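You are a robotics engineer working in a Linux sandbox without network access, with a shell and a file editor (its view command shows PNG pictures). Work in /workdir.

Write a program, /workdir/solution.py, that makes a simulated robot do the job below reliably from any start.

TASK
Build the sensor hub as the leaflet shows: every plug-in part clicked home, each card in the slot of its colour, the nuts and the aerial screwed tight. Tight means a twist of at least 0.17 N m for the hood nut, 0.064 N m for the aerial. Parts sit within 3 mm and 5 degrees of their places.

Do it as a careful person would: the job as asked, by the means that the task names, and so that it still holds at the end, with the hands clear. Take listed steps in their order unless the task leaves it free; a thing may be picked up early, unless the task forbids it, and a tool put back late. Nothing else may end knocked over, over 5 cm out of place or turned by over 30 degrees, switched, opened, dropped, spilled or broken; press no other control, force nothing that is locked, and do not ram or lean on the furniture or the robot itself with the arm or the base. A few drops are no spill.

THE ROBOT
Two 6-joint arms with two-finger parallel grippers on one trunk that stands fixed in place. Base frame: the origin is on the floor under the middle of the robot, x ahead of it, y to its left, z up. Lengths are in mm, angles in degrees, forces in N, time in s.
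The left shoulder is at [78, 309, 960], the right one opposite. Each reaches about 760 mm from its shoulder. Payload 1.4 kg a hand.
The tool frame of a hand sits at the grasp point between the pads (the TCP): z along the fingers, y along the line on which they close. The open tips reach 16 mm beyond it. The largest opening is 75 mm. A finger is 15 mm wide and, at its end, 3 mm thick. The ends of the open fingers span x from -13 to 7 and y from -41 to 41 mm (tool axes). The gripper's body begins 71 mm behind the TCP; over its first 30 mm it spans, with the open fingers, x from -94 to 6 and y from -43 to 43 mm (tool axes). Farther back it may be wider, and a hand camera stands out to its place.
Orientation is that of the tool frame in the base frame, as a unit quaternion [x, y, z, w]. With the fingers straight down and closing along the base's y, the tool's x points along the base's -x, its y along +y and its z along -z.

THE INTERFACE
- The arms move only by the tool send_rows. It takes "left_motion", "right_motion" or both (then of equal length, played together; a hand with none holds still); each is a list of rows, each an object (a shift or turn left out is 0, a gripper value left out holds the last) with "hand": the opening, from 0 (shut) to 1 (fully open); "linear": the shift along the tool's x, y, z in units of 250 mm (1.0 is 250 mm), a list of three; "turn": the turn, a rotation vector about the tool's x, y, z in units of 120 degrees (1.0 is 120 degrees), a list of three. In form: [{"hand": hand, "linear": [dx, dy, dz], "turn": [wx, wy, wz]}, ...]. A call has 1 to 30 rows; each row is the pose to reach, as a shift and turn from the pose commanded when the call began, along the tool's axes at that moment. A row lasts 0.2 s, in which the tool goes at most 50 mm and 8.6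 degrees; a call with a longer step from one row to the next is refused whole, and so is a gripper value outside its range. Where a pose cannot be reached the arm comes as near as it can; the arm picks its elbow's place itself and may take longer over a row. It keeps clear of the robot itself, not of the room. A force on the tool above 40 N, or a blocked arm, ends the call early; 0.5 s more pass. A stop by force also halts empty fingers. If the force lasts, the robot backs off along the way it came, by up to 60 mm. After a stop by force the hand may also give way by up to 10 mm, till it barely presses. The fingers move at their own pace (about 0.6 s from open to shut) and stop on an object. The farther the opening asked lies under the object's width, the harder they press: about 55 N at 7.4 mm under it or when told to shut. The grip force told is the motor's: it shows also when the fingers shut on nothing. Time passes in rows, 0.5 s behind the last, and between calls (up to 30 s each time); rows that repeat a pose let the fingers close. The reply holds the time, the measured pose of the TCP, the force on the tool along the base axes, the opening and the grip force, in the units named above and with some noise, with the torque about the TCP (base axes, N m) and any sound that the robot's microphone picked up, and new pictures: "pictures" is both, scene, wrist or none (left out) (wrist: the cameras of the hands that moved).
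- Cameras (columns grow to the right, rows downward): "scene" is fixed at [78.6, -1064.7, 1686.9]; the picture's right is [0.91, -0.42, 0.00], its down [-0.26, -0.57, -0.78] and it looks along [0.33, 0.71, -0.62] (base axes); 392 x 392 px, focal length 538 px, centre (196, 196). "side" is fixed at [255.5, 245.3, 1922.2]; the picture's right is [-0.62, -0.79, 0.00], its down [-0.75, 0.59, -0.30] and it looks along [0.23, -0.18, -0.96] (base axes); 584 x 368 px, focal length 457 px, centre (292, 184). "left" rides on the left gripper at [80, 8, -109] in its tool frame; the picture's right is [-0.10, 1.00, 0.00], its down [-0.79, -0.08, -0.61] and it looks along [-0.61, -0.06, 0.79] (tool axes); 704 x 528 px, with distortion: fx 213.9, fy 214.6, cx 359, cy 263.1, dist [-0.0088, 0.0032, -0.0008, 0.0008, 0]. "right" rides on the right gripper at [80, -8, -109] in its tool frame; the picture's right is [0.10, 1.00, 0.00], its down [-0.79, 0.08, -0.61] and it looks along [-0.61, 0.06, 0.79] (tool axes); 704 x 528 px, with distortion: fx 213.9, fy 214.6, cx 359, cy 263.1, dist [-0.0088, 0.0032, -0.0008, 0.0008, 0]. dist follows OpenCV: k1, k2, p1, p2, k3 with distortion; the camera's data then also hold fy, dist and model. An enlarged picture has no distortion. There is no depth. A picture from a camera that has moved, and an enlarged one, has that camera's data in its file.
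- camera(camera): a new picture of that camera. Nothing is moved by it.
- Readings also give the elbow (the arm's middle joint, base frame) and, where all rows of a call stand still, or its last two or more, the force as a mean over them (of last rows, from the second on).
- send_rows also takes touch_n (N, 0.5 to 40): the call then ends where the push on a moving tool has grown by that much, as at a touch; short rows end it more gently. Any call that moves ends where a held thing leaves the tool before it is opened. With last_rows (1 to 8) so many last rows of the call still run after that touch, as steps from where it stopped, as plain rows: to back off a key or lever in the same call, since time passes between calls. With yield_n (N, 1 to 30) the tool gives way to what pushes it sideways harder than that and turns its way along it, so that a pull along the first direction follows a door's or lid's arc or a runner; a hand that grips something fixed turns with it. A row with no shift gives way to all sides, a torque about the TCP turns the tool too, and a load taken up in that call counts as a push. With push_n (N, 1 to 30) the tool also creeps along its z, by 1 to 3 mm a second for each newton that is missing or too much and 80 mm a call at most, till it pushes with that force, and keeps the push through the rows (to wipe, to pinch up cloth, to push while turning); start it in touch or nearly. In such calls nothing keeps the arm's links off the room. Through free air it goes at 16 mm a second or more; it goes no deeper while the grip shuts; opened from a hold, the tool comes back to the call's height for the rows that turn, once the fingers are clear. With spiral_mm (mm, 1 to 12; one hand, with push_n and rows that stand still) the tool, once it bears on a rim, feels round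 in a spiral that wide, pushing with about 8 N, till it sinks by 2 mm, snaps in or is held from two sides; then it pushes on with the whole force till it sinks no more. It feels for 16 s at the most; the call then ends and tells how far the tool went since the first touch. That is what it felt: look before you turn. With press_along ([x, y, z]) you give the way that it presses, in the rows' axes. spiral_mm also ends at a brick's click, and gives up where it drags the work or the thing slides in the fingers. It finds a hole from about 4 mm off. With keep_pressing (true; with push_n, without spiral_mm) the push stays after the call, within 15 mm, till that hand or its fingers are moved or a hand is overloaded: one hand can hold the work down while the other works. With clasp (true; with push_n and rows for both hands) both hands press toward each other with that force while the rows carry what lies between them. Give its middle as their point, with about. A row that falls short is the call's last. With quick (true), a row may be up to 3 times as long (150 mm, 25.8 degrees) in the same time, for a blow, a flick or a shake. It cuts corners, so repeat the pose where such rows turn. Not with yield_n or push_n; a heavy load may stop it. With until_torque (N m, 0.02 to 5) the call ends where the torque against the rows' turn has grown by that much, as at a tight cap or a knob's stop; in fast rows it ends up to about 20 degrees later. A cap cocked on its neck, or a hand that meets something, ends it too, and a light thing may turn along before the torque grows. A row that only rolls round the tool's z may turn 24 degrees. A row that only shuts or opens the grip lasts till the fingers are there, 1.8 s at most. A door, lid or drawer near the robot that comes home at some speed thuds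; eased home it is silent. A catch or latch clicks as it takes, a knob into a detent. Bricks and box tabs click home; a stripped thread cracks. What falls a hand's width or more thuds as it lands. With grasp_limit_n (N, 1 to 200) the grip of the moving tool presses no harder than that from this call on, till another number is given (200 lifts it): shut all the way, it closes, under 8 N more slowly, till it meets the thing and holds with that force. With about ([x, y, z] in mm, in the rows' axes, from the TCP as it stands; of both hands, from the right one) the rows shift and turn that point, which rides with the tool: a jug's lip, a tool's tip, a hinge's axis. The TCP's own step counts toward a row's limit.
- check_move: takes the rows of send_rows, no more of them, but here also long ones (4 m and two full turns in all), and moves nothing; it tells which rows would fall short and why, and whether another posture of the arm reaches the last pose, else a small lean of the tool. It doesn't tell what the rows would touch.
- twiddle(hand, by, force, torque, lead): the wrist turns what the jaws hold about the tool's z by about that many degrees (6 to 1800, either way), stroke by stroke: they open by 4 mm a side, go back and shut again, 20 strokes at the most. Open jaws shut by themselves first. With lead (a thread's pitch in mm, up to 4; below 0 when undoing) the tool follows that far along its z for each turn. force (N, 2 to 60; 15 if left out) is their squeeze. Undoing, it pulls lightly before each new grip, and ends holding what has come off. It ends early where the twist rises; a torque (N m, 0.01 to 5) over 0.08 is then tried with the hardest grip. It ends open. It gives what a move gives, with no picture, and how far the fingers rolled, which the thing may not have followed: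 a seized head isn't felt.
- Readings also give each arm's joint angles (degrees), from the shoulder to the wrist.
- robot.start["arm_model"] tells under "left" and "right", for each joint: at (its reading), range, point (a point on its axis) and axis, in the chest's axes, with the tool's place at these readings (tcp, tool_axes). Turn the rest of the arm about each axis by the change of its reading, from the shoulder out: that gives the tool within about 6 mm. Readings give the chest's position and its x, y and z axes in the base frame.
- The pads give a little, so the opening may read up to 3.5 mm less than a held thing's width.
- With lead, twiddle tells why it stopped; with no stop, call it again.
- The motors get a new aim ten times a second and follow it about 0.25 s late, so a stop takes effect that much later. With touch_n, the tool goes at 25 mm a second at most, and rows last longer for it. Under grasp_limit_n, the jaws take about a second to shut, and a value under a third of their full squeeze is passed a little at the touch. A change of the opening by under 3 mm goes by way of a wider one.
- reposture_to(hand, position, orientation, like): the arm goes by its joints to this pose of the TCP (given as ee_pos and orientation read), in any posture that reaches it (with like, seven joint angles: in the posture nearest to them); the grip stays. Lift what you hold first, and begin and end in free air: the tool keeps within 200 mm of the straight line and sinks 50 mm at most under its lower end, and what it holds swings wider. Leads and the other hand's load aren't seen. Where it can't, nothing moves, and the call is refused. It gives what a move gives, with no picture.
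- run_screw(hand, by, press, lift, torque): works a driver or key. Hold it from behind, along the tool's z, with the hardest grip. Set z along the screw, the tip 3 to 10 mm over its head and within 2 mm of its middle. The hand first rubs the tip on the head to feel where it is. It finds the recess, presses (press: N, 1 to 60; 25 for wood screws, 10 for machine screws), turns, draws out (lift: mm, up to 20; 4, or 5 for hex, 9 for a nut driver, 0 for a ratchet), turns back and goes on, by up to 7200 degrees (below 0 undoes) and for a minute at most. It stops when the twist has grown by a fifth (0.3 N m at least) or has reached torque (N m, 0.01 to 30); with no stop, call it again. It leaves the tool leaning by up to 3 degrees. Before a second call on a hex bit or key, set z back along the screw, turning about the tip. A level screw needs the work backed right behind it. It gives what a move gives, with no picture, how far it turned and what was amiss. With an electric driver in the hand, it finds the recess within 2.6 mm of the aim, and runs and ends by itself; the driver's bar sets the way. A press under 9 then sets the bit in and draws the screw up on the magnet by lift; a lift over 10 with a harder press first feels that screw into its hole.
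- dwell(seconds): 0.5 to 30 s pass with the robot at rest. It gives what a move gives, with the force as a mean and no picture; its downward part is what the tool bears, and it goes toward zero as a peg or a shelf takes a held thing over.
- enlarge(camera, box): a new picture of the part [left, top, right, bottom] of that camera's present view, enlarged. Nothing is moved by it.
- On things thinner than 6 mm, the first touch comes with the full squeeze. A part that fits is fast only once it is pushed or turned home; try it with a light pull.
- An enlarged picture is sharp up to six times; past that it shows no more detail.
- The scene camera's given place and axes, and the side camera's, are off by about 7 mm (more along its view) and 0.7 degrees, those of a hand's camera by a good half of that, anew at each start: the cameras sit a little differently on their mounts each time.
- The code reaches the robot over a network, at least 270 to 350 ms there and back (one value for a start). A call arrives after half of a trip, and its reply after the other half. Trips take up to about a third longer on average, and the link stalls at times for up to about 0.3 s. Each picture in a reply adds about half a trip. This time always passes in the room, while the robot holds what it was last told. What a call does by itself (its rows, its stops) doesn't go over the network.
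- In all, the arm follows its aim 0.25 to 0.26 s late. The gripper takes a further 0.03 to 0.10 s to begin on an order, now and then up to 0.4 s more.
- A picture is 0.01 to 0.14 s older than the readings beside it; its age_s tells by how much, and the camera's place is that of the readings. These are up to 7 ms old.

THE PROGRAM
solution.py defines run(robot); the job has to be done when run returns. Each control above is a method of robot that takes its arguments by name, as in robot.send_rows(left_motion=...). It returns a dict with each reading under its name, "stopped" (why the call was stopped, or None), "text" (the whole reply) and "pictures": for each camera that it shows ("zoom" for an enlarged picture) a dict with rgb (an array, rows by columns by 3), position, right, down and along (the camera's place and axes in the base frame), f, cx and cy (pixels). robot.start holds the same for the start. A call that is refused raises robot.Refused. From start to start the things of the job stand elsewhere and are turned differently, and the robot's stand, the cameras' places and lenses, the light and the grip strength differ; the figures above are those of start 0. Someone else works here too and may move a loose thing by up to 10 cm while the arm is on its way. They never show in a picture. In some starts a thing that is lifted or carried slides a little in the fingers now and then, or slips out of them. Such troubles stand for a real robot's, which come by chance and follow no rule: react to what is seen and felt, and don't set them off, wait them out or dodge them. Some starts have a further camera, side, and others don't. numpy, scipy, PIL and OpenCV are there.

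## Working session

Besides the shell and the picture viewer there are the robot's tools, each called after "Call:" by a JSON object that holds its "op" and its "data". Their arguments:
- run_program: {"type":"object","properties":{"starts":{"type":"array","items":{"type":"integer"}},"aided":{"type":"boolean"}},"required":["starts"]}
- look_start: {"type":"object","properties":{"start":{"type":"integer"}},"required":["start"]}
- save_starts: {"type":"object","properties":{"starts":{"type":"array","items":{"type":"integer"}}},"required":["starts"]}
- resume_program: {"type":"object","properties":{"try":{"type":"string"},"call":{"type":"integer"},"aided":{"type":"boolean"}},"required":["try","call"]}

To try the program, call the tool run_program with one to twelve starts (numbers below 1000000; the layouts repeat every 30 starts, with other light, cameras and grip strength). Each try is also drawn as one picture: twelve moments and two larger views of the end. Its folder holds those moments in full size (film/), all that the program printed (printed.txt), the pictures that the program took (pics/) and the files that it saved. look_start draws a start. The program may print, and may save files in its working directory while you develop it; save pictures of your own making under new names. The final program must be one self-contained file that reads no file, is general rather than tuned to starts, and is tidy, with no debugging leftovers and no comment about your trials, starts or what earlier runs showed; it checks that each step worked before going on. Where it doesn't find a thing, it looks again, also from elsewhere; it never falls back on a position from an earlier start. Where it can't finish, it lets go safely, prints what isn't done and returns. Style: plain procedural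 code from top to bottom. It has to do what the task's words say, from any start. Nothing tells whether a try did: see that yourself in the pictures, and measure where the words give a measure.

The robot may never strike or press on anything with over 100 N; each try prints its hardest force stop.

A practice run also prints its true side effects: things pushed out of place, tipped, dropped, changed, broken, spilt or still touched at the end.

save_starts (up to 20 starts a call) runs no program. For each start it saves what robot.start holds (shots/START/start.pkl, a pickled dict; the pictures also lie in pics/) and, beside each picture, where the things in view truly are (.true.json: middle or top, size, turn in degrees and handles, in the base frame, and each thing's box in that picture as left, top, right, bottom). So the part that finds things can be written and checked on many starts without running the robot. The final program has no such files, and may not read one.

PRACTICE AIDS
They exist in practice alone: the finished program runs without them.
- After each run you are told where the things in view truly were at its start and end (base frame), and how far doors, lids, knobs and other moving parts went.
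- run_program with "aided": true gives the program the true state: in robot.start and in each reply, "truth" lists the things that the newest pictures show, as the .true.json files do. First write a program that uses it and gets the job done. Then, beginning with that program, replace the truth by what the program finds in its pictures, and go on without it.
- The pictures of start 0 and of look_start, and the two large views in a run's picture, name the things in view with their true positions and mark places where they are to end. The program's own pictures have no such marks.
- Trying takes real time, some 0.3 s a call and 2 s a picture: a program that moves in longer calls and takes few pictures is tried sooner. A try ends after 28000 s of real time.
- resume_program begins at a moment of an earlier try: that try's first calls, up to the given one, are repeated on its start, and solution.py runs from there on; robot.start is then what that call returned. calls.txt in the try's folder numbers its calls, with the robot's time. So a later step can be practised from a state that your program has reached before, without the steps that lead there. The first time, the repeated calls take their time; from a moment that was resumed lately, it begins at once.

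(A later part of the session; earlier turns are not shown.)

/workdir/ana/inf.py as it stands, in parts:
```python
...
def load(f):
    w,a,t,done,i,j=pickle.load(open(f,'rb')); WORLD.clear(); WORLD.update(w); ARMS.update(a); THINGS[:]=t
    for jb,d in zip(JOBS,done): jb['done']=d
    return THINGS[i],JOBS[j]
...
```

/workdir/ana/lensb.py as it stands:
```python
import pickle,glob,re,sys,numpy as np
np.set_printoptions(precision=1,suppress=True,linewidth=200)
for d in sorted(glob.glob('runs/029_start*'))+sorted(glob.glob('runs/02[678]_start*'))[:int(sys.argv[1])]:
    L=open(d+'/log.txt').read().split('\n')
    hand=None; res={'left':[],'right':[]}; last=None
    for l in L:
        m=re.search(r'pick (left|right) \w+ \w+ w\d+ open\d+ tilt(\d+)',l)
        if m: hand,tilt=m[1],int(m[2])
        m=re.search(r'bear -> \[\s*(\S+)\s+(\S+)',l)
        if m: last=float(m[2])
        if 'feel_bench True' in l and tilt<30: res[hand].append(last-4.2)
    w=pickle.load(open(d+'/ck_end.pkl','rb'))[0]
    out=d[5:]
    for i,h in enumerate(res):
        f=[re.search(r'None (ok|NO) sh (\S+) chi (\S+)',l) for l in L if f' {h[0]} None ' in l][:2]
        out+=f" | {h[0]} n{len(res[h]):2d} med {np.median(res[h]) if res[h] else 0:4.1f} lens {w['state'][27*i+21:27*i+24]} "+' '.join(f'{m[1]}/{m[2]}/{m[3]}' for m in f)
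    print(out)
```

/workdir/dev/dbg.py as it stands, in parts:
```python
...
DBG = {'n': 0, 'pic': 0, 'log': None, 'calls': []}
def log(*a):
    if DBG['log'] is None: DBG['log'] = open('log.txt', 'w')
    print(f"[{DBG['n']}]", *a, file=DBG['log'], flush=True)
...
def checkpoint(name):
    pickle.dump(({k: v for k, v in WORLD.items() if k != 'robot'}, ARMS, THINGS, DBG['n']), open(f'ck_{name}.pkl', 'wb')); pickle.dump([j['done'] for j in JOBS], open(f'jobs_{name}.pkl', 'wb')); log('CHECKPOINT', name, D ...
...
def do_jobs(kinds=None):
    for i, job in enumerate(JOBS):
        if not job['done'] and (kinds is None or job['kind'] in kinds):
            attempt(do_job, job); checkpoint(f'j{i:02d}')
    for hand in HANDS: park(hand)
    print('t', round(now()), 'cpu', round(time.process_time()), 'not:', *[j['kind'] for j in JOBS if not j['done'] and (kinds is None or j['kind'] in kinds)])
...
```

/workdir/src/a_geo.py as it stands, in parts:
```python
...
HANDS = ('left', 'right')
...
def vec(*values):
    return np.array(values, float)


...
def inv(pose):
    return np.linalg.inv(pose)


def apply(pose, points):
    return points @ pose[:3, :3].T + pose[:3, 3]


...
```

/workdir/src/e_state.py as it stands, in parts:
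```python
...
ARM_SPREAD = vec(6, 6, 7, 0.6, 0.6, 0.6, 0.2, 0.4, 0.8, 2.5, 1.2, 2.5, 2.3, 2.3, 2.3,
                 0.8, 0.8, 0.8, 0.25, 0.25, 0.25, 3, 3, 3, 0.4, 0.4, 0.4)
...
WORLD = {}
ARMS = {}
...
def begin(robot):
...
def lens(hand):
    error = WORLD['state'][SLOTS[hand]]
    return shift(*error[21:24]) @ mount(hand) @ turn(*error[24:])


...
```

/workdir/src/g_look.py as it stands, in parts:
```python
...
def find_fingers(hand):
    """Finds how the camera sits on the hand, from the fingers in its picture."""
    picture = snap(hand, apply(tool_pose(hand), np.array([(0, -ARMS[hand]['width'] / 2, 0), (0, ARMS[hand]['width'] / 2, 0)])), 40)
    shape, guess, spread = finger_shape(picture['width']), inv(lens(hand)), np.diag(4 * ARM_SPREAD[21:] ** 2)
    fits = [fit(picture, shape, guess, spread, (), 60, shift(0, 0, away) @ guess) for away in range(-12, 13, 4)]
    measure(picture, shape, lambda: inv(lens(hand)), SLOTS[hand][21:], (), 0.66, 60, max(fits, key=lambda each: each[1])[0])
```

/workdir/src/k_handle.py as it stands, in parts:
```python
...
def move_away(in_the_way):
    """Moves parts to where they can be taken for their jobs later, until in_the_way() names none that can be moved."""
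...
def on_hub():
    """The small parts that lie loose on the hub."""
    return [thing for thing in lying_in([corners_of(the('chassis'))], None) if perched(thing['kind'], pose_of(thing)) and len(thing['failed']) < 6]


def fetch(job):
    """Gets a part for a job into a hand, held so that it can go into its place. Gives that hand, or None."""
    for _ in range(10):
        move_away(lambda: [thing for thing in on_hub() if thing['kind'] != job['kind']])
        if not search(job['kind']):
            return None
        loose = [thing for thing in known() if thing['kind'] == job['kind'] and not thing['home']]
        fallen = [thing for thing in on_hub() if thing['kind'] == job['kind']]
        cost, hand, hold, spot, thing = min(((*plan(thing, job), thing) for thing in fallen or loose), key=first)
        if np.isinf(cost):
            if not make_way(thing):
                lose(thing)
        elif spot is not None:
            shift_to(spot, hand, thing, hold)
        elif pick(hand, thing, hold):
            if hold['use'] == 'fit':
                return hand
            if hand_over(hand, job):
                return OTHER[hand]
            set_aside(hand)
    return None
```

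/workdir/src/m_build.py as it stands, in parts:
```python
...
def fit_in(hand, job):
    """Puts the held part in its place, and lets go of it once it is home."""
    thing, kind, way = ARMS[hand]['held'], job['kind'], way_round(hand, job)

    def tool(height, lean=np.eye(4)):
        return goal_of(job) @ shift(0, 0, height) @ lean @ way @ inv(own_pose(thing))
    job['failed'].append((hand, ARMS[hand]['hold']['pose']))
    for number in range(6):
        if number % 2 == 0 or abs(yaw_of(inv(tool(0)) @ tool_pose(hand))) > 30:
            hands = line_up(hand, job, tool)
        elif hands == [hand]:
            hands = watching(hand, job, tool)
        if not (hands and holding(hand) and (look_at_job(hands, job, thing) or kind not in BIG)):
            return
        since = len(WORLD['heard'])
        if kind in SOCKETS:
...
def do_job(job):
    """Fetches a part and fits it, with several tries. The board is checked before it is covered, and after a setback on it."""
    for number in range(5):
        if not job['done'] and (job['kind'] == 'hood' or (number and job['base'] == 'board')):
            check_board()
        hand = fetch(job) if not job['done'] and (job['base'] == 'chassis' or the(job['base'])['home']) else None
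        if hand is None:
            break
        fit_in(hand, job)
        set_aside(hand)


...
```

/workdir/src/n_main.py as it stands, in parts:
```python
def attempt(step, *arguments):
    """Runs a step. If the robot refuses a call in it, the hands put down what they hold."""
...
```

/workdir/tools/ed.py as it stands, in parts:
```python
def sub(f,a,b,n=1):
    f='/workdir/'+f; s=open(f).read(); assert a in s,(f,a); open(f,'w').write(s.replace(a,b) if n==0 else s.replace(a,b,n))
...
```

```bash
cd /workdir && export OMP_NUM_THREADS=1 OPENBLAS_NUM_THREADS=1 && cat > ana/ffcheck.py <<'E'
import sys,pickle,glob,re,time,numpy as np,cv2
exec(''.join(open(f).read() for f in sorted(glob.glob('src/[a-y]_*.py'))))
np.set_printoptions(precision=1,suppress=True,linewidth=200)
for d in sorted(glob.glob('runs/029_start*')):
    L=open(d+'/log.txt').read()
    w=pickle.load(open(d+'/ck_end.pkl','rb'))[0]
    out=d[5:]
    for i,h in enumerate(HANDS):
        WORLD.update(state=np.zeros(54),spread=np.diag(np.r_[ARM_SPREAD,ARM_SPREAD]**2))
        ARMS[h]={'q':np.zeros(6),'width':75}
        t=time.process_time(); oks=[]
        for n in re.findall(rf'see p(\d+) {h[0]} None',L)[:2]:
            p=pickle.load(open(f'{d}/p{int(n):04d}.pkl','rb')); p['rgb']=cv2.imread(f'{d}/p{int(n):04d}.jpg')[...,::-1].copy()
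            snap=lambda *a:p
            b=WORLD['state'].copy(); find_fingers(h); oks.append(int((b!=WORLD['state']).any()))
        out+=f" | {h[0]} {oks} {WORLD['state'][27*i+21:27*i+24]} end {w['state'][27*i+21:27*i+24]} {time.process_time()-t:.1f}s"
    print(out)
E
python3 ana/ffcheck.py
```

```text
029_start300 | l [1, 1] [-0.6 -0.2 -1.7] end [ 0.8 -0.  -4. ] 1.8s | r [1, 1] [-2.2  1.3 -1. ] end [-0.6  0.5 -3. ] 1.7s
029_start304 | l [1, 1] [-4.3 -1.5  2.9] end [-3.8 -1.6  1.6] 1.8s | r [1, 1] [ 4.1 -1.6  1.2] end [ 5.8 -2.  -0.2] 1.7s
029_start309 | l [1, 1] [-3.  -0.2  1.2] end [-3.   0.5 -1.1] 1.7s | r [1, 1] [-6.7 -3.6  1.4] end [-6.1 -3.7 -0.1] 1.8s
029_start310 | l [1, 1] [ 2.3 -0.8  4.1] end [ 2.8 -0.7  2.4] 1.6s | r [1, 1] [ 2.6  4.2 -1.6] end [ 2.8  4.3 -3. ] 1.6s
029_start314 | l [1, 1] [ 1.6  2.1 -3.2] end [ 2.9  2.7 -5.7] 1.6s | r [1, 1] [ 0.3 -1.1 -4.6] end [ 2.  -1.5 -5.3] 1.6s
029_start318 | l [1, 1] [ 3.2 -0.1 -5.6] end [ 4.8 -0.1 -9.2] 1.6s | r [1, 1] [4.2 0.7 3.9] end [5.  0.6 2.6] 1.6s
029_start319 | l [1, 1] [0.6 1.3 4. ] end [1.  1.3 2.7] 1.6s | r [1, 1] [-2.3  4.8  1.7] end [-1.6  4.7 -0.2] 2.0s
029_start332 | l [1, 1] [ 5.5 -0.6 -1.5] end [ 3.5 -1.8  2.3] 1.7s | r [1, 1] [ 2.5  0.4 -0.9] end [ 5.2 -0.2 -1.4] 1.7s
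029_start361 | l [1, 1] [-4.2  0.2  3.1] end [-3.3  0.5  0.4] 1.6s | r [1, 1] [ 0.4 -1.   2.8] end [ 0.6 -0.7  1.4] 1.7s
029_start367 | l [1, 1] [-8.4  2.   4.1] end [-7.6  2.4  2.1] 1.6s | r [1, 1] [-2.7 -1.3  5. ] end [-3.  -1.3  4.1] 1.6s
029_start373 | l [1, 1] [-3.1 -6.5  4.3] end [-3.4 -7.   3.7] 1.6s | r [1, 1] [-10.3   0.2  10.7] end [-8.7  0.1  4.1] 1.6s
029_start376 | l [1, 1] [5.5 3.3 1.4] end [6.3 3.2 0.3] 1.6s | r [1, 1] [-0.3 -0.5  3.6] end [-0.3 -0.3  2.8] 1.9s
```

```bash
cd /workdir && export OMP_NUM_THREADS=1 OPENBLAS_NUM_THREADS=1 && grep -n "def finger_shape" -A22 src/c_models.py && cat > ana/ffcheck2.py <<'E'
import sys,pickle,glob,re,time,numpy as np,cv2
exec(''.join(open(f).read() for f in sorted(glob.glob('src/[a-y]_*.py'))))
np.set_printoptions(precision=2,suppress=True,linewidth=200)
rows={0:[],1:[]}
for d in sorted(glob.glob('runs/029_start*')):
    L=open(d+'/log.txt').read()
    w=pickle.load(open(d+'/ck_end.pkl','rb'))[0]
    for i,h in enumerate(HANDS):
        for k,n in enumerate(re.findall(rf'see p(\d+) {h[0]} None',L)[:2]):
            WORLD.update(state=np.zeros(54),spread=np.diag(np.r_[ARM_SPREAD,ARM_SPREAD]**2)*9)
            ARMS[h]={'q':np.zeros(6),'width':75}
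            p=pickle.load(open(f'{d}/p{int(n):04d}.pkl','rb')); p['rgb']=cv2.imread(f'{d}/p{int(n):04d}.jpg')[...,::-1].copy()
            snap=lambda *a:p
            find_fingers(h); a=inv(lens(h))
            WORLD['state'][:]=w['state'][:54]; b=inv(lens(h))
            tip=vec(0,0,16); rows[k].append([*(apply(inv(b),apply(a,tip))-tip),p['width']])
for k in rows:
    r=np.array(rows[k]); print(k,np.median(r,0),1.48*np.median(abs(r-np.median(r,0)),0)); print(r[:,2])
E
python3 ana/ffcheck2.py
```

```text
58:def finger_shape(width):
59-    """Both fingers at an opening and the gripper's body, in the tool frame."""
60-    sections = [(16, -7, 0, 2), (-10, -30.4, 0.8, 6.5), (-30, -47.8, 2, 14.8), (-50, -75, 4.1, 23.3), (-62, -94, 4.6, 24)]
61-    shape = [box((-96, 8), (-62, 62), (-100, -60), 'finger')]
62-    for side in (-1, 1):
63-        rings = [[(x, side * (width / 2 + y), z) for x in (back, 6) for y in (inner, outer)]
64-                 for z, back, inner, outer in sections]
65-        shape += [solid(a + b, 'finger') for a, b in zip(rings, rings[1:])]
66-    return shape
67-
68-
69-def card_shape(colour):
70-    return [box((-0.7, 0.7), (-28, 28), (5, 34), colour), box((-0.7, 0.7), (-28, 6.7), (0, 5), colour),
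71-            box((-0.7, 0.7), (9.3, 28), (0, 5), colour), box((-6, 6), (-16, 16), (34, 44), colour, 1),
72-            box((0.7, 1.7), (-11, -1), (14.5, 24.5), 'black'), box((0.7, 1.7), (5, 15), (16.5, 21.5), 'black'),
73-            rod(0, -10, (44, 44.1), 5.5, 'white')]
74-
75-
76-# Where the plug-in parts go on the board, and the sockets' length, width, height, material and key.
77-PLACES = {'blue': [(-95, 20)], 'yellow': [(-67, 20)], 'red': [(-39, 20)],
78-          'relay': [(98, 38), (66, 38), (34, 38)], 'fuse': [(82, -3), (42, -3)],
79-          'flex': [(-96, -48), (-64, -48), (-32, -48), (0, -48)], 'terminal': [(32, -48), (64, -48), (96, -48)]}
80-SOCKETS = {'relay': (19.6, 32.6, 7, 'black', 3.8), 'fuse': (30.6, 14.6, 6, 'black', None),
0 [ 1.11 -0.   -0.65 75.  ] [0.71 0.15 0.86 0.15]
[-1.25 -0.61 -1.58 -0.45 -1.83 -1.21 -0.56 -1.33 -1.54  0.34 -1.81 -0.18 -0.39 -1.62  4.95 -0.34 -2.71 -0.05 -1.16 -0.61 -0.68 -6.56 -0.36 -0.42]
1 [ 2.47  0.03 -2.39 25.1 ] [1.08 0.53 2.66 0.3 ]
[-2.56 -4.53 -0.15 -4.44 -1.77 -1.85 -3.33  0.84 -2.57 -0.52 -4.12 -3.17 -2.94 -1.13  3.86 -0.21 -2.48 -3.82 -4.27 -0.26  1.21 -7.38 -2.29 -0.47]
```

```bash
cd /workdir && export OMP_NUM_THREADS=1 OPENBLAS_NUM_THREADS=1 && python3 ana/lensb.py 0; grep -n "feel_bench True\|pick right\| r None" runs/029_start373/log.txt | cut -c1-130 | head -24
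```

```text
029_start300 | l n14 med  0.8 lens [ 0.8 -0.  -4. ] NO/0.50/102 ok/0.88/3 | r n12 med  1.2 lens [-0.6  0.5 -3. ] ok/0.58/35 ok/0.79/6
029_start304 | l n13 med  0.6 lens [-3.8 -1.6  1.6] ok/0.76/4 ok/0.84/5 | r n 9 med  1.3 lens [ 5.8 -2.  -0.2] NO/0.60/115 ok/0.93/9
029_start309 | l n17 med -0.1 lens [-3.   0.5 -1.1] ok/0.55/9 ok/0.83/19 | r n 3 med  0.8 lens [-6.1 -3.7 -0.1] ok/0.82/7 ok/0.84/2
029_start310 | l n 7 med  0.6 lens [ 2.8 -0.7  2.4] ok/0.60/40 ok/0.82/17 | r n17 med -0.1 lens [ 2.8  4.3 -3. ] ok/0.83/3 ok/0.74/13
029_start314 | l n15 med  0.7 lens [ 2.9  2.7 -5.7] NO/0.51/74 ok/0.93/2 | r n12 med  1.3 lens [ 2.  -1.5 -5.3] ok/0.58/7 NO/0.82/68
029_start318 | l n14 med  1.4 lens [ 4.8 -0.1 -9.2] NO/0.56/69 ok/0.91/2 | r n10 med  1.3 lens [5.  0.6 2.6] ok/0.86/5 ok/0.78/8
029_start319 | l n 8 med  1.3 lens [1.  1.3 2.7] ok/0.83/3 ok/0.86/11 | r n20 med  0.5 lens [-1.6  4.7 -0.2] ok/0.84/5 ok/0.83/5
029_start332 | l n13 med  6.0 lens [ 3.5 -1.8  2.3] ok/0.60/24 NO/0.83/79 | r n12 med  2.0 lens [ 5.2 -0.2 -1.4] ok/0.60/10 NO/0.87/75
029_start361 | l n16 med -0.7 lens [-3.3  0.5  0.4] ok/0.56/16 NO/0.82/84 | r n 8 med  0.8 lens [ 0.6 -0.7  1.4] ok/0.78/4 ok/0.84/16
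029_start367 | l n 9 med  0.6 lens [-7.6  2.4  2.1] ok/0.54/32 ok/0.94/35 | r n 7 med  2.2 lens [-3.  -1.3  4.1] ok/0.80/6 ok/0.81/2
029_start373 | l n11 med  1.3 lens [-3.4 -7.   3.7] ok/0.84/9 ok/0.67/11 | r n 8 med -2.8 lens [-8.7  0.1  4.1] ok/0.42/12 NO/0.43/104
029_start376 | l n11 med  1.6 lens [6.3 3.2 0.3] ok/0.78/7 ok/0.86/5 | r n 6 med  1.1 lens [-0.3 -0.3  2.8] ok/0.80/5 ok/0.93/5
52:[40]    see p40 r None ok sh 0.42 chi 12 srch 60 d [ 4.9 -2.3  1.2 -0.8  1.2 -0.6] sd [0.7 0.2 0.7 0.3 0.3 0.4] 0.2s
54:[43]    see p43 r None NO sh 0.43 chi 104 srch 29 d [-1.4  2.5  1.  -0.8 -0.  -1.1] sd [0.9 0.2 1.3 0.5 0.7 0.5] 0.2s
89:[75] t139 feel_bench True dz -0.1 chi 0.1
100:[86] t156 pick right relay fit w15 open31 tilt10 at [433.1  -8.3 740. ] yaw -2.5 lean 0.0 q[ 38.  58.  64.  56.  82. -51.]
106:[92] t175 feel_bench True dz 3.5 chi 10.7
118:[102] t192 pick right fuse fit w26 open42 tilt0 at [341.5  73.1 740. ] yaw -130.6 lean 0.0 q[46. 58. 67. 60. 90. 85.]
124:[107] t206 feel_bench True dz 2.0 chi 2.7
136:[118] t223 pick right nut fit w24 open40 tilt0 at [416.8 -61.3 740. ] yaw -6.4 lean 0.0 q[ 36.  59.  67.  59.  90. -40.]
142:[123] t240 feel_bench True dz 1.7 chi 4.4
154:[134] t258 pick right nut fit w24 open40 tilt0 at [ 367.9 -144.5  740. ] yaw 2.8 lean 0.0 q[23. 44. 96. 45. 90. 18.]
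163:[142] t273 pick right nut fit w24 open40 tilt0 at [ 367.5 -146.1  740. ] yaw 7.6 lean 0.0 q[24. 43. 97. 44. 89. 14.]
169:[147] t287 feel_bench True dz 2.0 chi 5.5
201:[183] t373 feel_bench True dz -1.9 chi 2.1
217:[197] t407 feel_bench True dz -1.2 chi 2.0
331:[298] t602 feel_bench True dz -0.0 chi 0.0
354:[320] t647 pick right board fit w39 open55 tilt10 at [415.2 -22.1 767.3] yaw -87.7 lean 0.1 q[ 38.  54.  68.  57.  81. -57.]
368:[329] t669 pick right blue carry w11 open27 tilt10 at [455.9  31.6 768.1] yaw -159.1 lean 88.0 q[ 42.  61.  55.  63.  81. -53.
389:[342] t697 pick right blue carry w11 open27 tilt10 at [460.7  15.  777.7] yaw -156.0 lean 88.7 q[ 41.  58.  57.  63.  81. -53.
393:[345] t714 pick right blue carry w11 open27 tilt10 at [460.7  17.4 784.4] yaw 23.3 lean 86.9 q[ 41.  58.  55.  65.  81. -53.]
397:[347] t718 pick right blue carry w10 open26 tilt10 at [461.1  16.8 785.4] yaw -156.0 lean 89.2 q[ 41.  58.  55.  65.  81. -54.
401:[349] t722 pick right blue carry w10 open26 tilt10 at [461.1  16.3 785.8] yaw 24.4 lean 88.9 q[ 41.  58.  55.  65.  81. -53.]
416:[360] t751 pick right blue carry w10 open26 tilt10 at [460.   16.  785.8] yaw -155.2 lean 90.3 q[ 41.  58.  56.  65.  81. -54.
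456:[380] t817 pick right board fit w39 open55 tilt10 at [418.5 -25.1 765.3] yaw -87.7 lean 0.5 q[ 37.  55.  66.  58.  81. -57.]
683:[481] t1053 feel_bench True dz -0.6 chi 1.0
```

```bash
cd /workdir && export OMP_NUM_THREADS=1 OPENBLAS_NUM_THREADS=1 && python3 - <<'E'
exec(open('tools/ed.py').read())
sub('src/k_handle.py','''    for _ in range(10):
        move_away(lambda: [thing for thing in on_hub()''','''    for _ in range(18):
        move_away(lambda: [thing for thing in on_hub()''')
sub('src/m_build.py','for number in range(5):','for number in range(6):')
E
cat > dev/t15.py <<'E'
def main(robot):
    DBG['cap'] = 3500
    begin(robot); log(os.getcwd()); attempt(prepare); checkpoint('survey')
    attempt(place_chassis); checkpoint('placed')
    do_jobs()
E
./m.sh dev/t15.py; df -h /workdir | tail -1; du -sh runs
```

```text
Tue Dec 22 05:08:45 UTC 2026
/dev/vda        252G  9.3G   72G  12% /
7.8G	runs
```

Call:
{"op": "run_program", "data": {"starts": [20,21,22,23,24,25,26,27,28,29,392,404]}}

```text
start 20: the program ran to its end; ended at 2292 s after 1010 calls; force stops 0; side effects: none; picture: runs/030_start20/film.png
truly, at the start (base frame, mm): hub chassis middle [557.0, 110.0, 786.0], turned -90.0 degrees; main board middle [654.0, 492.0, 761.0], turned 67.0 degrees; hub hood middle [674.0, -237.0, 780.0], turned -5.0 degrees; blue sensor card middle [404.0, 183.0, 744.0], turned 69.0 degrees; yellow sensor card middle [350.0, 291.0, 744.0], turned -21.0 degrees; red sensor card middle [318.0, 450.0, 744.0], turned -45.0 degrees; relay middle [425.0, 266.0, 753.0], turned 163.0 degrees; relay middle [404.0, 49.0, 753.0], turned 149.0 degrees; relay middle [324.0, 199.0, 753.0], turned -33.0 degrees; fuse carrier middle [678.0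, 85.0, 749.0], turned 10.0 degrees; fuse carrier middle [351.0, -250.0, 749.0], turned 43.0 degrees; flex connector middle [682.0, -132.0, 759.0], turned -109.0 degrees; flex connector middle [395.0, -6.0, 759.0], turned -156.0 degrees; flex connector middle [444.0, -216.0, 759.0], turned -136.0 degrees; flex connector middle [514.0, -368.0, 759.0], turned 145.0 degrees; terminal plug middle [382.0, -145.0, 749.0], turned 163.0 degrees
truly, at the end (base frame, mm): hub chassis middle [416.0, 24.0, 786.0], turned -90.0 degrees; main board middle [415.0, 24.0, 779.0], turned -90.0 degrees; hub hood middle [440.0, 23.0, 799.0], turned -90.0 degrees; blue sensor card middle [435.0, 119.0, 790.0], turned -89.0 degrees; yellow sensor card middle [435.0, 91.0, 790.0], turned -89.0 degrees; red sensor card middle [435.0, 63.0, 790.0], turned -90.0 degrees; relay middle [452.0, -10.0, 781.0], turned -90.0 degrees; relay middle [453.0, -74.0, 781.0], turned -90.0 degrees; relay middle [452.0, -42.0, 781.0], turned -90.0 degrees; fuse carrier middle [413.0, -18.0, 777.0], turned -90.0 degrees; fuse carrier middle [413.0, -58.0, 777.0], turned 90.0 degrees; flex connector middle [366.0, 24.0, 788.0], turned -90.0 degrees; flex connector middle [366.0, 88.0, 787.0], turned -89.0 degrees; flex connector middle [366.0, 120.0, 787.0], turned -87.0 degrees; flex connector middle [366.0, 56.0, 787.0], turned -90.0 degrees; terminal plug middle [367.0, -72.0, 777.0], turned -90.0 degrees
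t 2292 cpu 399 not:

start 21: the program ran to its end; ended at 2174 s after 960 calls; force stops 1, the hardest at 40 N; side effects: none; picture: runs/030_start21/film.png
truly, at the start (base frame, mm): hub chassis middle [529.0, -74.0, 786.0], turned -89.0 degrees; main board middle [704.0, 299.0, 762.0], turned -9.0 degrees; hub hood middle [685.0, -387.0, 780.0], turned -156.0 degrees; blue sensor card middle [313.0, 48.0, 744.0], turned -71.0 degrees; yellow sensor card middle [548.0, 156.0, 746.0], turned -79.0 degrees; red sensor card middle [399.0, 72.0, 744.0], turned -27.0 degrees; relay middle [648.0, 37.0, 753.0], turned 139.0 degrees; relay middle [509.0, 397.0, 753.0], turned 62.0 degrees; relay middle [634.0, 124.0, 753.0], turned -134.0 degrees; fuse carrier middle [397.0, -70.0, 749.0], turned 134.0 degrees; fuse carrier middle [641.0, -78.0, 749.0], turned 87.0 degrees; flex connector middle [641.0, -152.0, 759.0], turned 37.0 degrees; flex connector middle [463.0, -460.0, 759.0], turned -150.0 degrees; flex connector middle [337.0, -169.0, 759.0], turned 167.0 degrees; flex connector middle [333.0, -386.0, 759.0], turned -89.0 degrees; terminal plug middle [413.0, -513.0, 749.0], turned 156.0 degrees
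truly, at the end (base frame, mm): hub chassis middle [448.0, -37.0, 786.0], turned -88.0 degrees; main board middle [448.0, -37.0, 779.0], turned -88.0 degrees; hub hood middle [472.0, -36.0, 799.0], turned -88.0 degrees; blue sensor card middle [464.0, 59.0, 790.0], turned -88.0 degrees; yellow sensor card middle [465.0, 31.0, 790.0], turned -88.0 degrees; red sensor card middle [466.0, 3.0, 790.0], turned -88.0 degrees; relay middle [486.0, -70.0, 781.0], turned -89.0 degrees; relay middle [488.0, -134.0, 781.0], turned -88.0 degrees; relay middle [487.0, -102.0, 781.0], turned -89.0 degrees; fuse carrier middle [447.0, -119.0, 777.0], turned 92.0 degrees; fuse carrier middle [446.0, -79.0, 777.0], turned 92.0 degrees; flex connector middle [398.0, -39.0, 787.0], turned -88.0 degrees; flex connector middle [396.0, 25.0, 787.0], turned -88.0 degrees; flex connector middle [397.0, -7.0, 787.0], turned -88.0 degrees; flex connector middle [395.0, 57.0, 787.0], turned -88.0 degrees; terminal plug middle [401.0, -103.0, 777.0], turned -88.0 degrees
t 2174 cpu 340 not:

start 22: the program ran to its end; ended at 2032 s after 962 calls; force stops 0; side effects: none; picture: runs/030_start22/film.png
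truly, at the start (base frame, mm): hub chassis middle [472.0, 28.0, 786.0], turned -87.0 degrees; main board middle [572.0, 405.0, 764.0], turned 1.0 degrees; hub hood middle [545.0, -275.0, 780.0], turned -90.0 degrees; blue sensor card middle [546.0, 228.0, 747.0], turned 129.0 degrees; yellow sensor card middle [344.0, 198.0, 744.0], turned 7.0 degrees; red sensor card middle [450.0, 533.0, 744.0], turned -169.0 degrees; relay middle [332.0, 505.0, 753.0], turned 160.0 degrees; relay middle [622.0, 297.0, 753.0], turned 167.0 degrees; relay middle [297.0, 441.0, 753.0], turned 52.0 degrees; fuse carrier middle [319.0, -37.0, 749.0], turned 50.0 degrees; fuse carrier middle [612.0, -103.0, 749.0], turned 28.0 degrees; flex connector middle [281.0, 152.0, 759.0], turned -35.0 degrees; flex connector middle [319.0, -296.0, 759.0], turned 173.0 degrees; flex connector middle [315.0, -225.0, 759.0], turned 82.0 degrees; flex connector middle [404.0, -255.0, 759.0], turned -172.0 degrees; terminal plug middle [325.0, -148.0, 749.0], turned 177.0 degrees
truly, at the end (base frame, mm): hub chassis middle [430.0, 26.0, 786.0], turned -89.0 degrees; main board middle [429.0, 26.0, 779.0], turned -89.0 degrees; hub hood middle [454.0, 25.0, 799.0], turned -89.0 degrees; blue sensor card middle [448.0, 121.0, 790.0], turned -89.0 degrees; yellow sensor card middle [448.0, 93.0, 790.0], turned -89.0 degrees; red sensor card middle [449.0, 65.0, 790.0], turned -89.0 degrees; relay middle [467.0, -39.0, 781.0], turned -90.0 degrees; relay middle [466.0, -7.0, 781.0], turned -90.0 degrees; relay middle [467.0, -71.0, 781.0], turned -88.0 degrees; fuse carrier middle [427.0, -56.0, 777.0], turned 91.0 degrees; fuse carrier middle [427.0, -16.0, 777.0], turned 91.0 degrees; flex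 connector middle [379.0, 121.0, 787.0], turned -89.0 degrees; flex connector middle [379.0, 89.0, 787.0], turned -89.0 degrees; flex connector middle [380.0, 25.0, 787.0], turned -90.0 degrees; flex connector middle [380.0, 57.0, 787.0], turned -90.0 degrees; terminal plug middle [381.0, -39.0, 777.0], turned -90.0 degrees
t 2032 cpu 316 not:

start 23: the program ran to its end; ended at 2321 s after 1019 calls; force stops 0; side effects: none; picture: runs/030_start23/film.png
truly, at the start (base frame, mm): hub chassis middle [482.0, 18.0, 786.0], turned -89.0 degrees; main board middle [538.0, 310.0, 765.0], turned -81.0 degrees; hub hood middle [696.0, -332.0, 780.0], turned 175.0 degrees; blue sensor card middle [400.0, 273.0, 747.0], turned 110.0 degrees; yellow sensor card middle [405.0, 465.0, 744.0], turned -83.0 degrees; red sensor card middle [350.0, 91.0, 744.0], turned -178.0 degrees; relay middle [596.0, 109.0, 753.0], turned 119.0 degrees; relay middle [322.0, -32.0, 753.0], turned 69.0 degrees; relay middle [374.0, -200.0, 753.0], turned 128.0 degrees; fuse carrier middle [630.0, -45.0, 749.0], turned -126.0 degrees; fuse carrier middle [292.0, -87.0, 749.0], turned -65.0 degrees; flex connector middle [282.0, -177.0, 759.0], turned -135.0 degrees; flex connector middle [342.0, -518.0, 759.0], turned 85.0 degrees; flex connector middle [552.0, -234.0, 759.0], turned 106.0 degrees; flex connector middle [302.0, -290.0, 759.0], turned 179.0 degrees; terminal plug middle [590.0, -143.0, 749.0], turned -167.0 degrees
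truly, at the end (base frame, mm): hub chassis middle [460.0, 11.0, 786.0], turned -90.0 degrees; main board middle [460.0, 11.0, 779.0], turned -90.0 degrees; hub hood middle [484.0, 10.0, 799.0], turned -91.0 degrees; blue sensor card middle [480.0, 106.0, 790.0], turned -90.0 degrees; yellow sensor card middle [480.0, 78.0, 790.0], turned -91.0 degrees; red sensor card middle [480.0, 50.0, 790.0], turned -90.0 degrees; relay middle [496.0, -23.0, 781.0], turned -91.0 degrees; relay middle [496.0, -55.0, 781.0], turned -91.0 degrees; relay middle [496.0, -87.0, 781.0], turned -90.0 degrees; fuse carrier middle [456.0, -31.0, 777.0], turned -91.0 degrees; fuse carrier middle [456.0, -71.0, 777.0], turned 89.0 degrees; flex connector middle [410.0, 12.0, 787.0], turned -91.0 degrees; flex connector middle [411.0, 76.0, 787.0], turned -90.0 degrees; flex connector middle [411.0, 44.0, 787.0], turned -91.0 degrees; flex connector middle [411.0, 108.0, 787.0], turned -90.0 degrees; terminal plug middle [410.0, -84.0, 777.0], turned -91.0 degrees
t 2320 cpu 362 not:

start 24: the program ran to its end; ended at 1604 s after 743 calls; force stops 0; side effects: none; picture: runs/030_start24/film.png
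truly, at the start (base frame, mm): hub chassis middle [561.0, -30.0, 786.0], turned -92.0 degrees; main board middle [655.0, 303.0, 765.0], turned 72.0 degrees; hub hood middle [786.0, -421.0, 780.0], turned 120.0 degrees; blue sensor card middle [397.0, -4.0, 744.0], turned 52.0 degrees; yellow sensor card middle [423.0, 444.0, 744.0], turned -11.0 degrees; red sensor card middle [498.0, 244.0, 756.0], turned -137.0 degrees; relay middle [516.0, 427.0, 753.0], turned -111.0 degrees; relay middle [714.0, -118.0, 753.0], turned -5.0 degrees; relay middle [372.0, 303.0, 753.0], turned -121.0 degrees; fuse carrier middle [585.0, -245.0, 749.0], turned -44.0 degrees; fuse carrier middle [723.0, -27.0, 749.0], turned -169.0 degrees; flex connector middle [373.0, -72.0, 759.0], turned 168.0 degrees; flex connector middle [674.0, -153.0, 759.0], turned -33.0 degrees; flex connector middle [526.0, -206.0, 759.0], turned 164.0 degrees; flex connector middle [627.0, -307.0, 759.0], turned 113.0 degrees; terminal plug middle [408.0, -148.0, 749.0], turned -111.0 degrees
truly, at the end (base frame, mm): hub chassis middle [421.0, -25.0, 786.0], turned -90.0 degrees; main board middle [421.0, -25.0, 779.0], turned -90.0 degrees; hub hood middle [786.0, -421.0, 780.0], turned 120.0 degrees; blue sensor card middle [441.0, 70.0, 790.0], turned -90.0 degrees; yellow sensor card middle [441.0, 42.0, 790.0], turned -90.0 degrees; red sensor card middle [441.0, 14.0, 790.0], turned -90.0 degrees; relay middle [458.0, -123.0, 781.0], turned -90.0 degrees; relay middle [458.0, -59.0, 781.0], turned -90.0 degrees; relay middle [458.0, -91.0, 781.0], turned -90.0 degrees; fuse carrier middle [418.0, -107.0, 777.0], turned -90.0 degrees; fuse carrier middle [723.0, -27.0, 749.0], turned -169.0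 degrees; flex connector middle [372.0, 71.0, 787.0], turned -91.0 degrees; flex connector middle [372.0, 7.0, 788.0], turned -90.0 degrees; flex connector middle [372.0, 39.0, 787.0], turned -90.0 degrees; flex connector middle [372.0, -25.0, 787.0], turned -90.0 degrees; terminal plug middle [372.0, -57.0, 777.0], turned -90.0 degrees
t 1603 cpu 366 not: fuse hood nut nut aerial

start 25: the program ran to its end; ended at 2172 s after 1033 calls; force stops 0; side effects: none; picture: runs/030_start25/film.png
truly, at the start (base frame, mm): hub chassis middle [530.0, 90.0, 786.0], turned -90.0 degrees; main board middle [575.0, 395.0, 765.0], turned -90.0 degrees; hub hood middle [642.0, -307.0, 780.0], turned -109.0 degrees; blue sensor card middle [438.0, 309.0, 744.0], turned -83.0 degrees; yellow sensor card middle [339.0, 352.0, 744.0], turned -38.0 degrees; red sensor card middle [323.0, 172.0, 744.0], turned 134.0 degrees; relay middle [664.0, 272.0, 753.0], turned -178.0 degrees; relay middle [738.0, 358.0, 753.0], turned 136.0 degrees; relay middle [645.0, 197.0, 753.0], turned 120.0 degrees; fuse carrier middle [362.0, 464.0, 749.0], turned -117.0 degrees; fuse carrier middle [463.0, -143.0, 749.0], turned -148.0 degrees; flex connector middle [525.0, -126.0, 759.0], turned -13.0 degrees; flex connector middle [673.0, 21.0, 759.0], turned -103.0 degrees; flex connector middle [398.0, -48.0, 759.0], turned 162.0 degrees; flex connector middle [370.0, -261.0, 759.0], turned -156.0 degrees; terminal plug middle [429.0, -316.0, 749.0], turned -137.0 degrees
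truly, at the end (base frame, mm): hub chassis middle [399.0, 44.0, 786.0], turned -89.0 degrees; main board middle [399.0, 45.0, 779.0], turned -89.0 degrees; hub hood middle [422.0, 44.0, 799.0], turned -89.0 degrees; blue sensor card middle [417.0, 140.0, 790.0], turned -89.0 degrees; yellow sensor card middle [417.0, 112.0, 790.0], turned -89.0 degrees; red sensor card middle [418.0, 84.0, 790.0], turned -89.0 degrees; relay middle [437.0, -53.0, 781.0], turned -89.0 degrees; relay middle [436.0, 11.0, 781.0], turned -89.0 degrees; relay middle [436.0, -21.0, 781.0], turned -88.0 degrees; fuse carrier middle [396.0, 3.0, 777.0], turned 91.0 degrees; fuse carrier middle [397.0, -37.0, 777.0], turned -89.0 degrees; flex connector middle [348.0, 108.0, 788.0], turned -89.0 degrees; flex connector middle [349.0, 44.0, 787.0], turned -88.0 degrees; flex connector middle [349.0, 76.0, 787.0], turned -89.0 degrees; flex connector middle [348.0, 140.0, 787.0], turned -90.0 degrees; terminal plug middle [350.0, 12.0, 777.0], turned -89.0 degrees
t 2172 cpu 368 not:

start 26: the program ran to its end; ended at 2369 s after 1086 calls; force stops 0; side effects: none; picture: runs/030_start26/film.png
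truly, at the start (base frame, mm): hub chassis middle [514.0, 18.0, 786.0], turned -94.0 degrees; main board middle [703.0, 372.0, 761.0], turned 97.0 degrees; hub hood middle [565.0, -295.0, 780.0], turned -84.0 degrees; blue sensor card middle [607.0, 318.0, 748.0], turned -166.0 degrees; yellow sensor card middle [339.0, 259.0, 744.0], turned 93.0 degrees; red sensor card middle [673.0, 101.0, 744.0], turned -174.0 degrees; relay middle [474.0, 468.0, 753.0], turned 113.0 degrees; relay middle [355.0, 150.0, 753.0], turned -104.0 degrees; relay middle [399.0, 55.0, 753.0], turned 9.0 degrees; fuse carrier middle [632.0, -108.0, 749.0], turned -67.0 degrees; fuse carrier middle [680.0, 47.0, 749.0], turned -15.0 degrees; flex connector middle [386.0, 106.0, 759.0], turned -102.0 degrees; flex connector middle [430.0, -375.0, 759.0], turned -12.0 degrees; flex connector middle [348.0, 11.0, 759.0], turned 88.0 degrees; flex connector middle [323.0, -140.0, 759.0], turned -154.0 degrees; terminal plug middle [698.0, -244.0, 749.0], turned 1.0 degrees
truly, at the end (base frame, mm): hub chassis middle [436.0, -3.0, 786.0], turned -90.0 degrees; main board middle [436.0, -2.0, 779.0], turned -90.0 degrees; hub hood middle [461.0, -3.0, 799.0], turned -90.0 degrees; blue sensor card middle [456.0, 93.0, 790.0], turned -90.0 degrees; yellow sensor card middle [456.0, 65.0, 790.0], turned -90.0 degrees; red sensor card middle [456.0, 37.0, 790.0], turned -90.0 degrees; relay middle [473.0, -37.0, 781.0], turned -90.0 degrees; relay middle [473.0, -69.0, 781.0], turned -91.0 degrees; relay middle [473.0, -101.0, 781.0], turned -90.0 degrees; fuse carrier middle [433.0, -84.0, 777.0], turned -90.0 degrees; fuse carrier middle [433.0, -44.0, 777.0], turned -90.0 degrees;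 flex connector middle [387.0, 62.0, 787.0], turned -90.0 degrees; flex connector middle [387.0, -2.0, 787.0], turned -91.0 degrees; flex connector middle [387.0, 94.0, 787.0], turned -90.0 degrees; flex connector middle [387.0, 30.0, 787.0], turned -91.0 degrees; terminal plug middle [387.0, -98.0, 777.0], turned -90.0 degrees
t 2369 cpu 394 not:

start 27: the program ran to its end; ended at 2058 s after 933 calls; force stops 0; side effects: none; picture: runs/030_start27/film.png
truly, at the start (base frame, mm): hub chassis middle [530.0, 40.0, 786.0], turned -90.0 degrees; main board middle [636.0, 444.0, 763.0], turned 40.0 degrees; hub hood middle [702.0, -312.0, 780.0], turned -156.0 degrees; blue sensor card middle [659.0, 188.0, 744.0], turned -47.0 degrees; yellow sensor card middle [349.0, 513.0, 744.0], turned 80.0 degrees; red sensor card middle [473.0, 255.0, 744.0], turned -180.0 degrees; relay middle [396.0, 118.0, 753.0], turned -152.0 degrees; relay middle [410.0, 59.0, 753.0], turned 162.0 degrees; relay middle [356.0, 333.0, 753.0], turned -39.0 degrees; fuse carrier middle [652.0, -24.0, 749.0], turned -116.0 degrees; fuse carrier middle [552.0, -154.0, 749.0], turned -35.0 degrees; flex connector middle [506.0, -472.0, 759.0], turned -14.0 degrees; flex connector middle [371.0, -344.0, 759.0], turned -23.0 degrees; flex connector middle [501.0, -259.0, 759.0], turned 33.0 degrees; flex connector middle [374.0, -396.0, 759.0], turned -84.0 degrees; terminal plug middle [681.0, -119.0, 749.0], turned 32.0 degrees
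truly, at the end (base frame, mm): hub chassis middle [416.0, 1.0, 786.0], turned -91.0 degrees; main board middle [415.0, 1.0, 779.0], turned -91.0 degrees; hub hood middle [440.0, 1.0, 799.0], turned -91.0 degrees; blue sensor card middle [437.0, 96.0, 790.0], turned -91.0 degrees; yellow sensor card middle [437.0, 68.0, 790.0], turned -92.0 degrees; red sensor card middle [436.0, 40.0, 790.0], turned -91.0 degrees; relay middle [452.0, -33.0, 781.0], turned -90.0 degrees; relay middle [450.0, -97.0, 781.0], turned -92.0 degrees; relay middle [451.0, -65.0, 781.0], turned -91.0 degrees; fuse carrier middle [412.0, -41.0, 777.0], turned -91.0 degrees; fuse carrier middle [411.0, -81.0, 777.0], turned -91.0 degrees; flex connector middle [367.0, 34.0, 787.0], turned -92.0 degrees; flex connector middle [367.0, 66.0, 787.0], turned -91.0 degrees; flex connector middle [366.0, 2.0, 787.0], turned -91.0 degrees; flex connector middle [368.0, 98.0, 787.0], turned -91.0 degrees; terminal plug middle [364.0, -94.0, 777.0], turned -91.0 degrees
t 2058 cpu 337 not:

start 28: the program ran to its end; ended at 2209 s after 1033 calls; force stops 0; side effects: none; picture: runs/030_start28/film.png
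truly, at the start (base frame, mm): hub chassis middle [588.0, -46.0, 786.0], turned -90.0 degrees; main board middle [789.0, 316.0, 763.0], turned 37.0 degrees; hub hood middle [710.0, -410.0, 780.0], turned -87.0 degrees; blue sensor card middle [438.0, 392.0, 744.0], turned -142.0 degrees; yellow sensor card middle [532.0, 410.0, 744.0], turned 84.0 degrees; red sensor card middle [613.0, 310.0, 744.0], turned 31.0 degrees; relay middle [418.0, -83.0, 753.0], turned -19.0 degrees; relay middle [601.0, 134.0, 753.0], turned 69.0 degrees; relay middle [451.0, 26.0, 753.0], turned 19.0 degrees; fuse carrier middle [710.0, 64.0, 749.0], turned 116.0 degrees; fuse carrier middle [476.0, -158.0, 749.0], turned -72.0 degrees; flex connector middle [536.0, -427.0, 759.0], turned 0.0 degrees; flex connector middle [526.0, -511.0, 759.0], turned -10.0 degrees; flex connector middle [424.0, -140.0, 759.0], turned -98.0 degrees; flex connector middle [619.0, -418.0, 759.0], turned 15.0 degrees; terminal plug middle [476.0, -29.0, 749.0], turned 37.0 degrees
truly, at the end (base frame, mm): hub chassis middle [467.0, -41.0, 786.0], turned -90.0 degrees; main board middle [467.0, -42.0, 779.0], turned -90.0 degrees; hub hood middle [492.0, -41.0, 799.0], turned -90.0 degrees; blue sensor card middle [487.0, 53.0, 790.0], turned -90.0 degrees; yellow sensor card middle [487.0, 25.0, 790.0], turned -90.0 degrees; red sensor card middle [487.0, -3.0, 790.0], turned -90.0 degrees; relay middle [504.0, -140.0, 781.0], turned -90.0 degrees; relay middle [504.0, -76.0, 781.0], turned -89.0 degrees; relay middle [504.0, -108.0, 781.0], turned -90.0 degrees; fuse carrier middle [464.0, -124.0, 777.0], turned -90.0 degrees; flex connector middle [417.0, 22.0, 787.0], turned -90.0 degrees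; flex connector middle [418.0, -10.0, 787.0], turned -90.0 degrees; flex connector middle [417.0, 54.0, 787.0], turned -90.0 degrees; flex connector middle [418.0, -42.0, 787.0], turned -90.0 degrees; terminal plug middle [418.0, -74.0, 777.0], turned -90.0 degrees; terminal plug middle [418.0, -106.0, 777.0], turned -89.0 degrees
t 2209 cpu 361 not:

start 29: the program ran to its end; ended at 2278 s after 1086 calls; force stops 0; side effects: none; picture: runs/030_start29/film.png
truly, at the start (base frame, mm): hub chassis middle [480.0, -60.0, 786.0], turned -90.0 degrees; main board middle [552.0, 341.0, 763.0], turned -98.0 degrees; hub hood middle [573.0, -467.0, 780.0], turned 104.0 degrees; blue sensor card middle [615.0, 119.0, 744.0], turned -51.0 degrees; yellow sensor card middle [277.0, 11.0, 744.0], turned 19.0 degrees; red sensor card middle [350.0, 54.0, 744.0], turned 91.0 degrees; relay middle [346.0, -6.0, 753.0], turned -123.0 degrees; relay middle [298.0, 267.0, 753.0], turned 154.0 degrees; relay middle [320.0, -117.0, 753.0], turned 106.0 degrees; fuse carrier middle [335.0, 163.0, 749.0], turned 22.0 degrees; fuse carrier middle [308.0, -238.0, 749.0], turned -151.0 degrees; flex connector middle [425.0, -287.0, 759.0], turned 109.0 degrees; flex connector middle [502.0, -263.0, 759.0], turned -90.0 degrees; flex connector middle [425.0, -513.0, 759.0], turned -80.0 degrees; flex connector middle [267.0, -133.0, 759.0], turned -74.0 degrees; terminal plug middle [593.0, -162.0, 749.0], turned 104.0 degrees
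truly, at the end (base frame, mm): hub chassis middle [432.0, -22.0, 786.0], turned -88.0 degrees; main board middle [431.0, -22.0, 779.0], turned -88.0 degrees; hub hood middle [455.0, -22.0, 799.0], turned -88.0 degrees; blue sensor card middle [448.0, 74.0, 790.0], turned -88.0 degrees; yellow sensor card middle [449.0, 46.0, 790.0], turned -88.0 degrees; red sensor card middle [450.0, 18.0, 790.0], turned -87.0 degrees; relay middle [470.0, -86.0, 781.0], turned -88.0 degrees; relay middle [469.0, -54.0, 781.0], turned -88.0 degrees; relay middle [472.0, -118.0, 781.0], turned -87.0 degrees; fuse carrier middle [430.0, -64.0, 777.0], turned -87.0 degrees; fuse carrier middle [431.0, -104.0, 777.0], turned -88.0 degrees; flex connector middle [380.0, 40.0, 787.0], turned -88.0 degrees; flex connector middle [378.0, 72.0, 787.0], turned -88.0 degrees; flex connector middle [382.0, -23.0, 787.0], turned -88.0 degrees; flex connector middle [381.0, 8.0, 787.0], turned -88.0 degrees; terminal plug middle [386.0, -119.0, 777.0], turned -88.0 degrees
t 2278 cpu 378 not:

start 392: the program ran to its end; ended at 2084 s after 953 calls; force stops 0; side effects: none; picture: runs/030_start392/film.png
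truly, at the start (base frame, mm): hub chassis middle [580.0, 90.0, 786.0], turned -90.0 degrees; main board middle [651.0, 427.0, 765.0], turned -85.0 degrees; hub hood middle [731.0, -290.0, 780.0], turned -45.0 degrees; blue sensor card middle [485.0, 524.0, 747.0], turned -90.0 degrees; yellow sensor card middle [384.0, 443.0, 744.0], turned -70.0 degrees; red sensor card middle [507.0, 463.0, 770.0], turned 31.0 degrees; relay middle [609.0, 266.0, 753.0], turned -88.0 degrees; relay middle [466.0, -10.0, 753.0], turned -113.0 degrees; relay middle [397.0, 532.0, 753.0], turned -22.0 degrees; fuse carrier middle [407.0, 319.0, 749.0], turned -82.0 degrees; fuse carrier middle [611.0, -126.0, 749.0], turned -99.0 degrees; flex connector middle [387.0, -18.0, 759.0], turned -7.0 degrees; flex connector middle [413.0, 61.0, 759.0], turned -70.0 degrees; flex connector middle [456.0, -225.0, 759.0], turned -39.0 degrees; flex connector middle [426.0, -116.0, 759.0], turned 78.0 degrees; terminal plug middle [364.0, -149.0, 749.0], turned 76.0 degrees
truly, at the end (base frame, mm): hub chassis middle [419.0, -18.0, 786.0], turned -92.0 degrees; main board middle [419.0, -19.0, 779.0], turned -92.0 degrees; hub hood middle [443.0, -20.0, 799.0], turned -92.0 degrees; blue sensor card middle [441.0, 76.0, 790.0], turned -91.0 degrees; yellow sensor card middle [441.0, 48.0, 790.0], turned -92.0 degrees; red sensor card middle [440.0, 20.0, 790.0], turned -91.0 degrees; relay middle [455.0, -54.0, 781.0], turned -92.0 degrees; relay middle [453.0, -118.0, 781.0], turned -92.0 degrees; relay middle [454.0, -86.0, 781.0], turned -92.0 degrees; fuse carrier middle [414.0, -101.0, 777.0], turned -91.0 degrees; fuse carrier middle [415.0, -61.0, 777.0], turned -91.0 degrees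; flex connector middle [370.0, 15.0, 788.0], turned -92.0 degrees; flex connector middle [372.0, 79.0, 787.0], turned -91.0 degrees; flex connector middle [370.0, -17.0, 787.0], turned -91.0 degrees; flex connector middle [371.0, 47.0, 787.0], turned -91.0 degrees; terminal plug middle [369.0, -49.0, 777.0], turned -91.0 degrees
t 2084 cpu 336 not:

start 404: the program ran to its end; ended at 2553 s after 1163 calls; force stops 0; side effects: none; picture: runs/030_start404/film.png
truly, at the start (base frame, mm): hub chassis middle [600.0, 130.0, 786.0], turned -89.0 degrees; main board middle [704.0, 548.0, 764.0], turned -165.0 degrees; hub hood middle [638.0, -171.0, 780.0], turned -88.0 degrees; blue sensor card middle [493.0, 394.0, 760.0], turned 93.0 degrees; yellow sensor card middle [445.0, 295.0, 744.0], turned -152.0 degrees; red sensor card middle [479.0, 561.0, 744.0], turned -1.0 degrees; relay middle [384.0, 463.0, 753.0], turned -52.0 degrees; relay middle [679.0, 312.0, 753.0], turned 172.0 degrees; relay middle [481.0, 228.0, 753.0], turned -129.0 degrees; fuse carrier middle [488.0, 134.0, 749.0], turned -37.0 degrees; fuse carrier middle [524.0, -48.0, 749.0], turned 89.0 degrees; flex connector middle [488.0, -109.0, 759.0], turned -166.0 degrees; flex connector middle [440.0, -84.0, 759.0], turned -41.0 degrees; flex connector middle [371.0, -141.0, 759.0], turned 76.0 degrees; flex connector middle [721.0, -97.0, 759.0], turned 50.0 degrees; terminal plug middle [402.0, 222.0, 749.0], turned -113.0 degrees
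truly, at the end (base frame, mm): hub chassis middle [418.0, 24.0, 786.0], turned -92.0 degrees; main board middle [417.0, 24.0, 779.0], turned -92.0 degrees; hub hood middle [442.0, 24.0, 799.0], turned -92.0 degrees; blue sensor card middle [441.0, 118.0, 790.0], turned -92.0 degrees; yellow sensor card middle [440.0, 90.0, 790.0], turned -92.0 degrees; red sensor card middle [439.0, 62.0, 790.0], turned -92.0 degrees; relay middle [452.0, -43.0, 781.0], turned -92.0 degrees; relay middle [453.0, -11.0, 781.0], turned -92.0 degrees; relay middle [451.0, -75.0, 781.0], turned -91.0 degrees; fuse carrier middle [411.0, -58.0, 777.0], turned -92.0 degrees; fuse carrier middle [413.0, -18.0, 777.0], turned 88.0 degrees; flex connector middle [370.0, 90.0, 787.0], turned -92.0 degrees; flex connector middle [372.0, 122.0, 787.0], turned -92.0 degrees; flex connector middle [369.0, 58.0, 787.0], turned -93.0 degrees; flex connector middle [368.0, 26.0, 787.0], turned -92.0 degrees; terminal plug middle [365.0, -70.0, 777.0], turned -92.0 degrees
t 2552 cpu 375 not:
```

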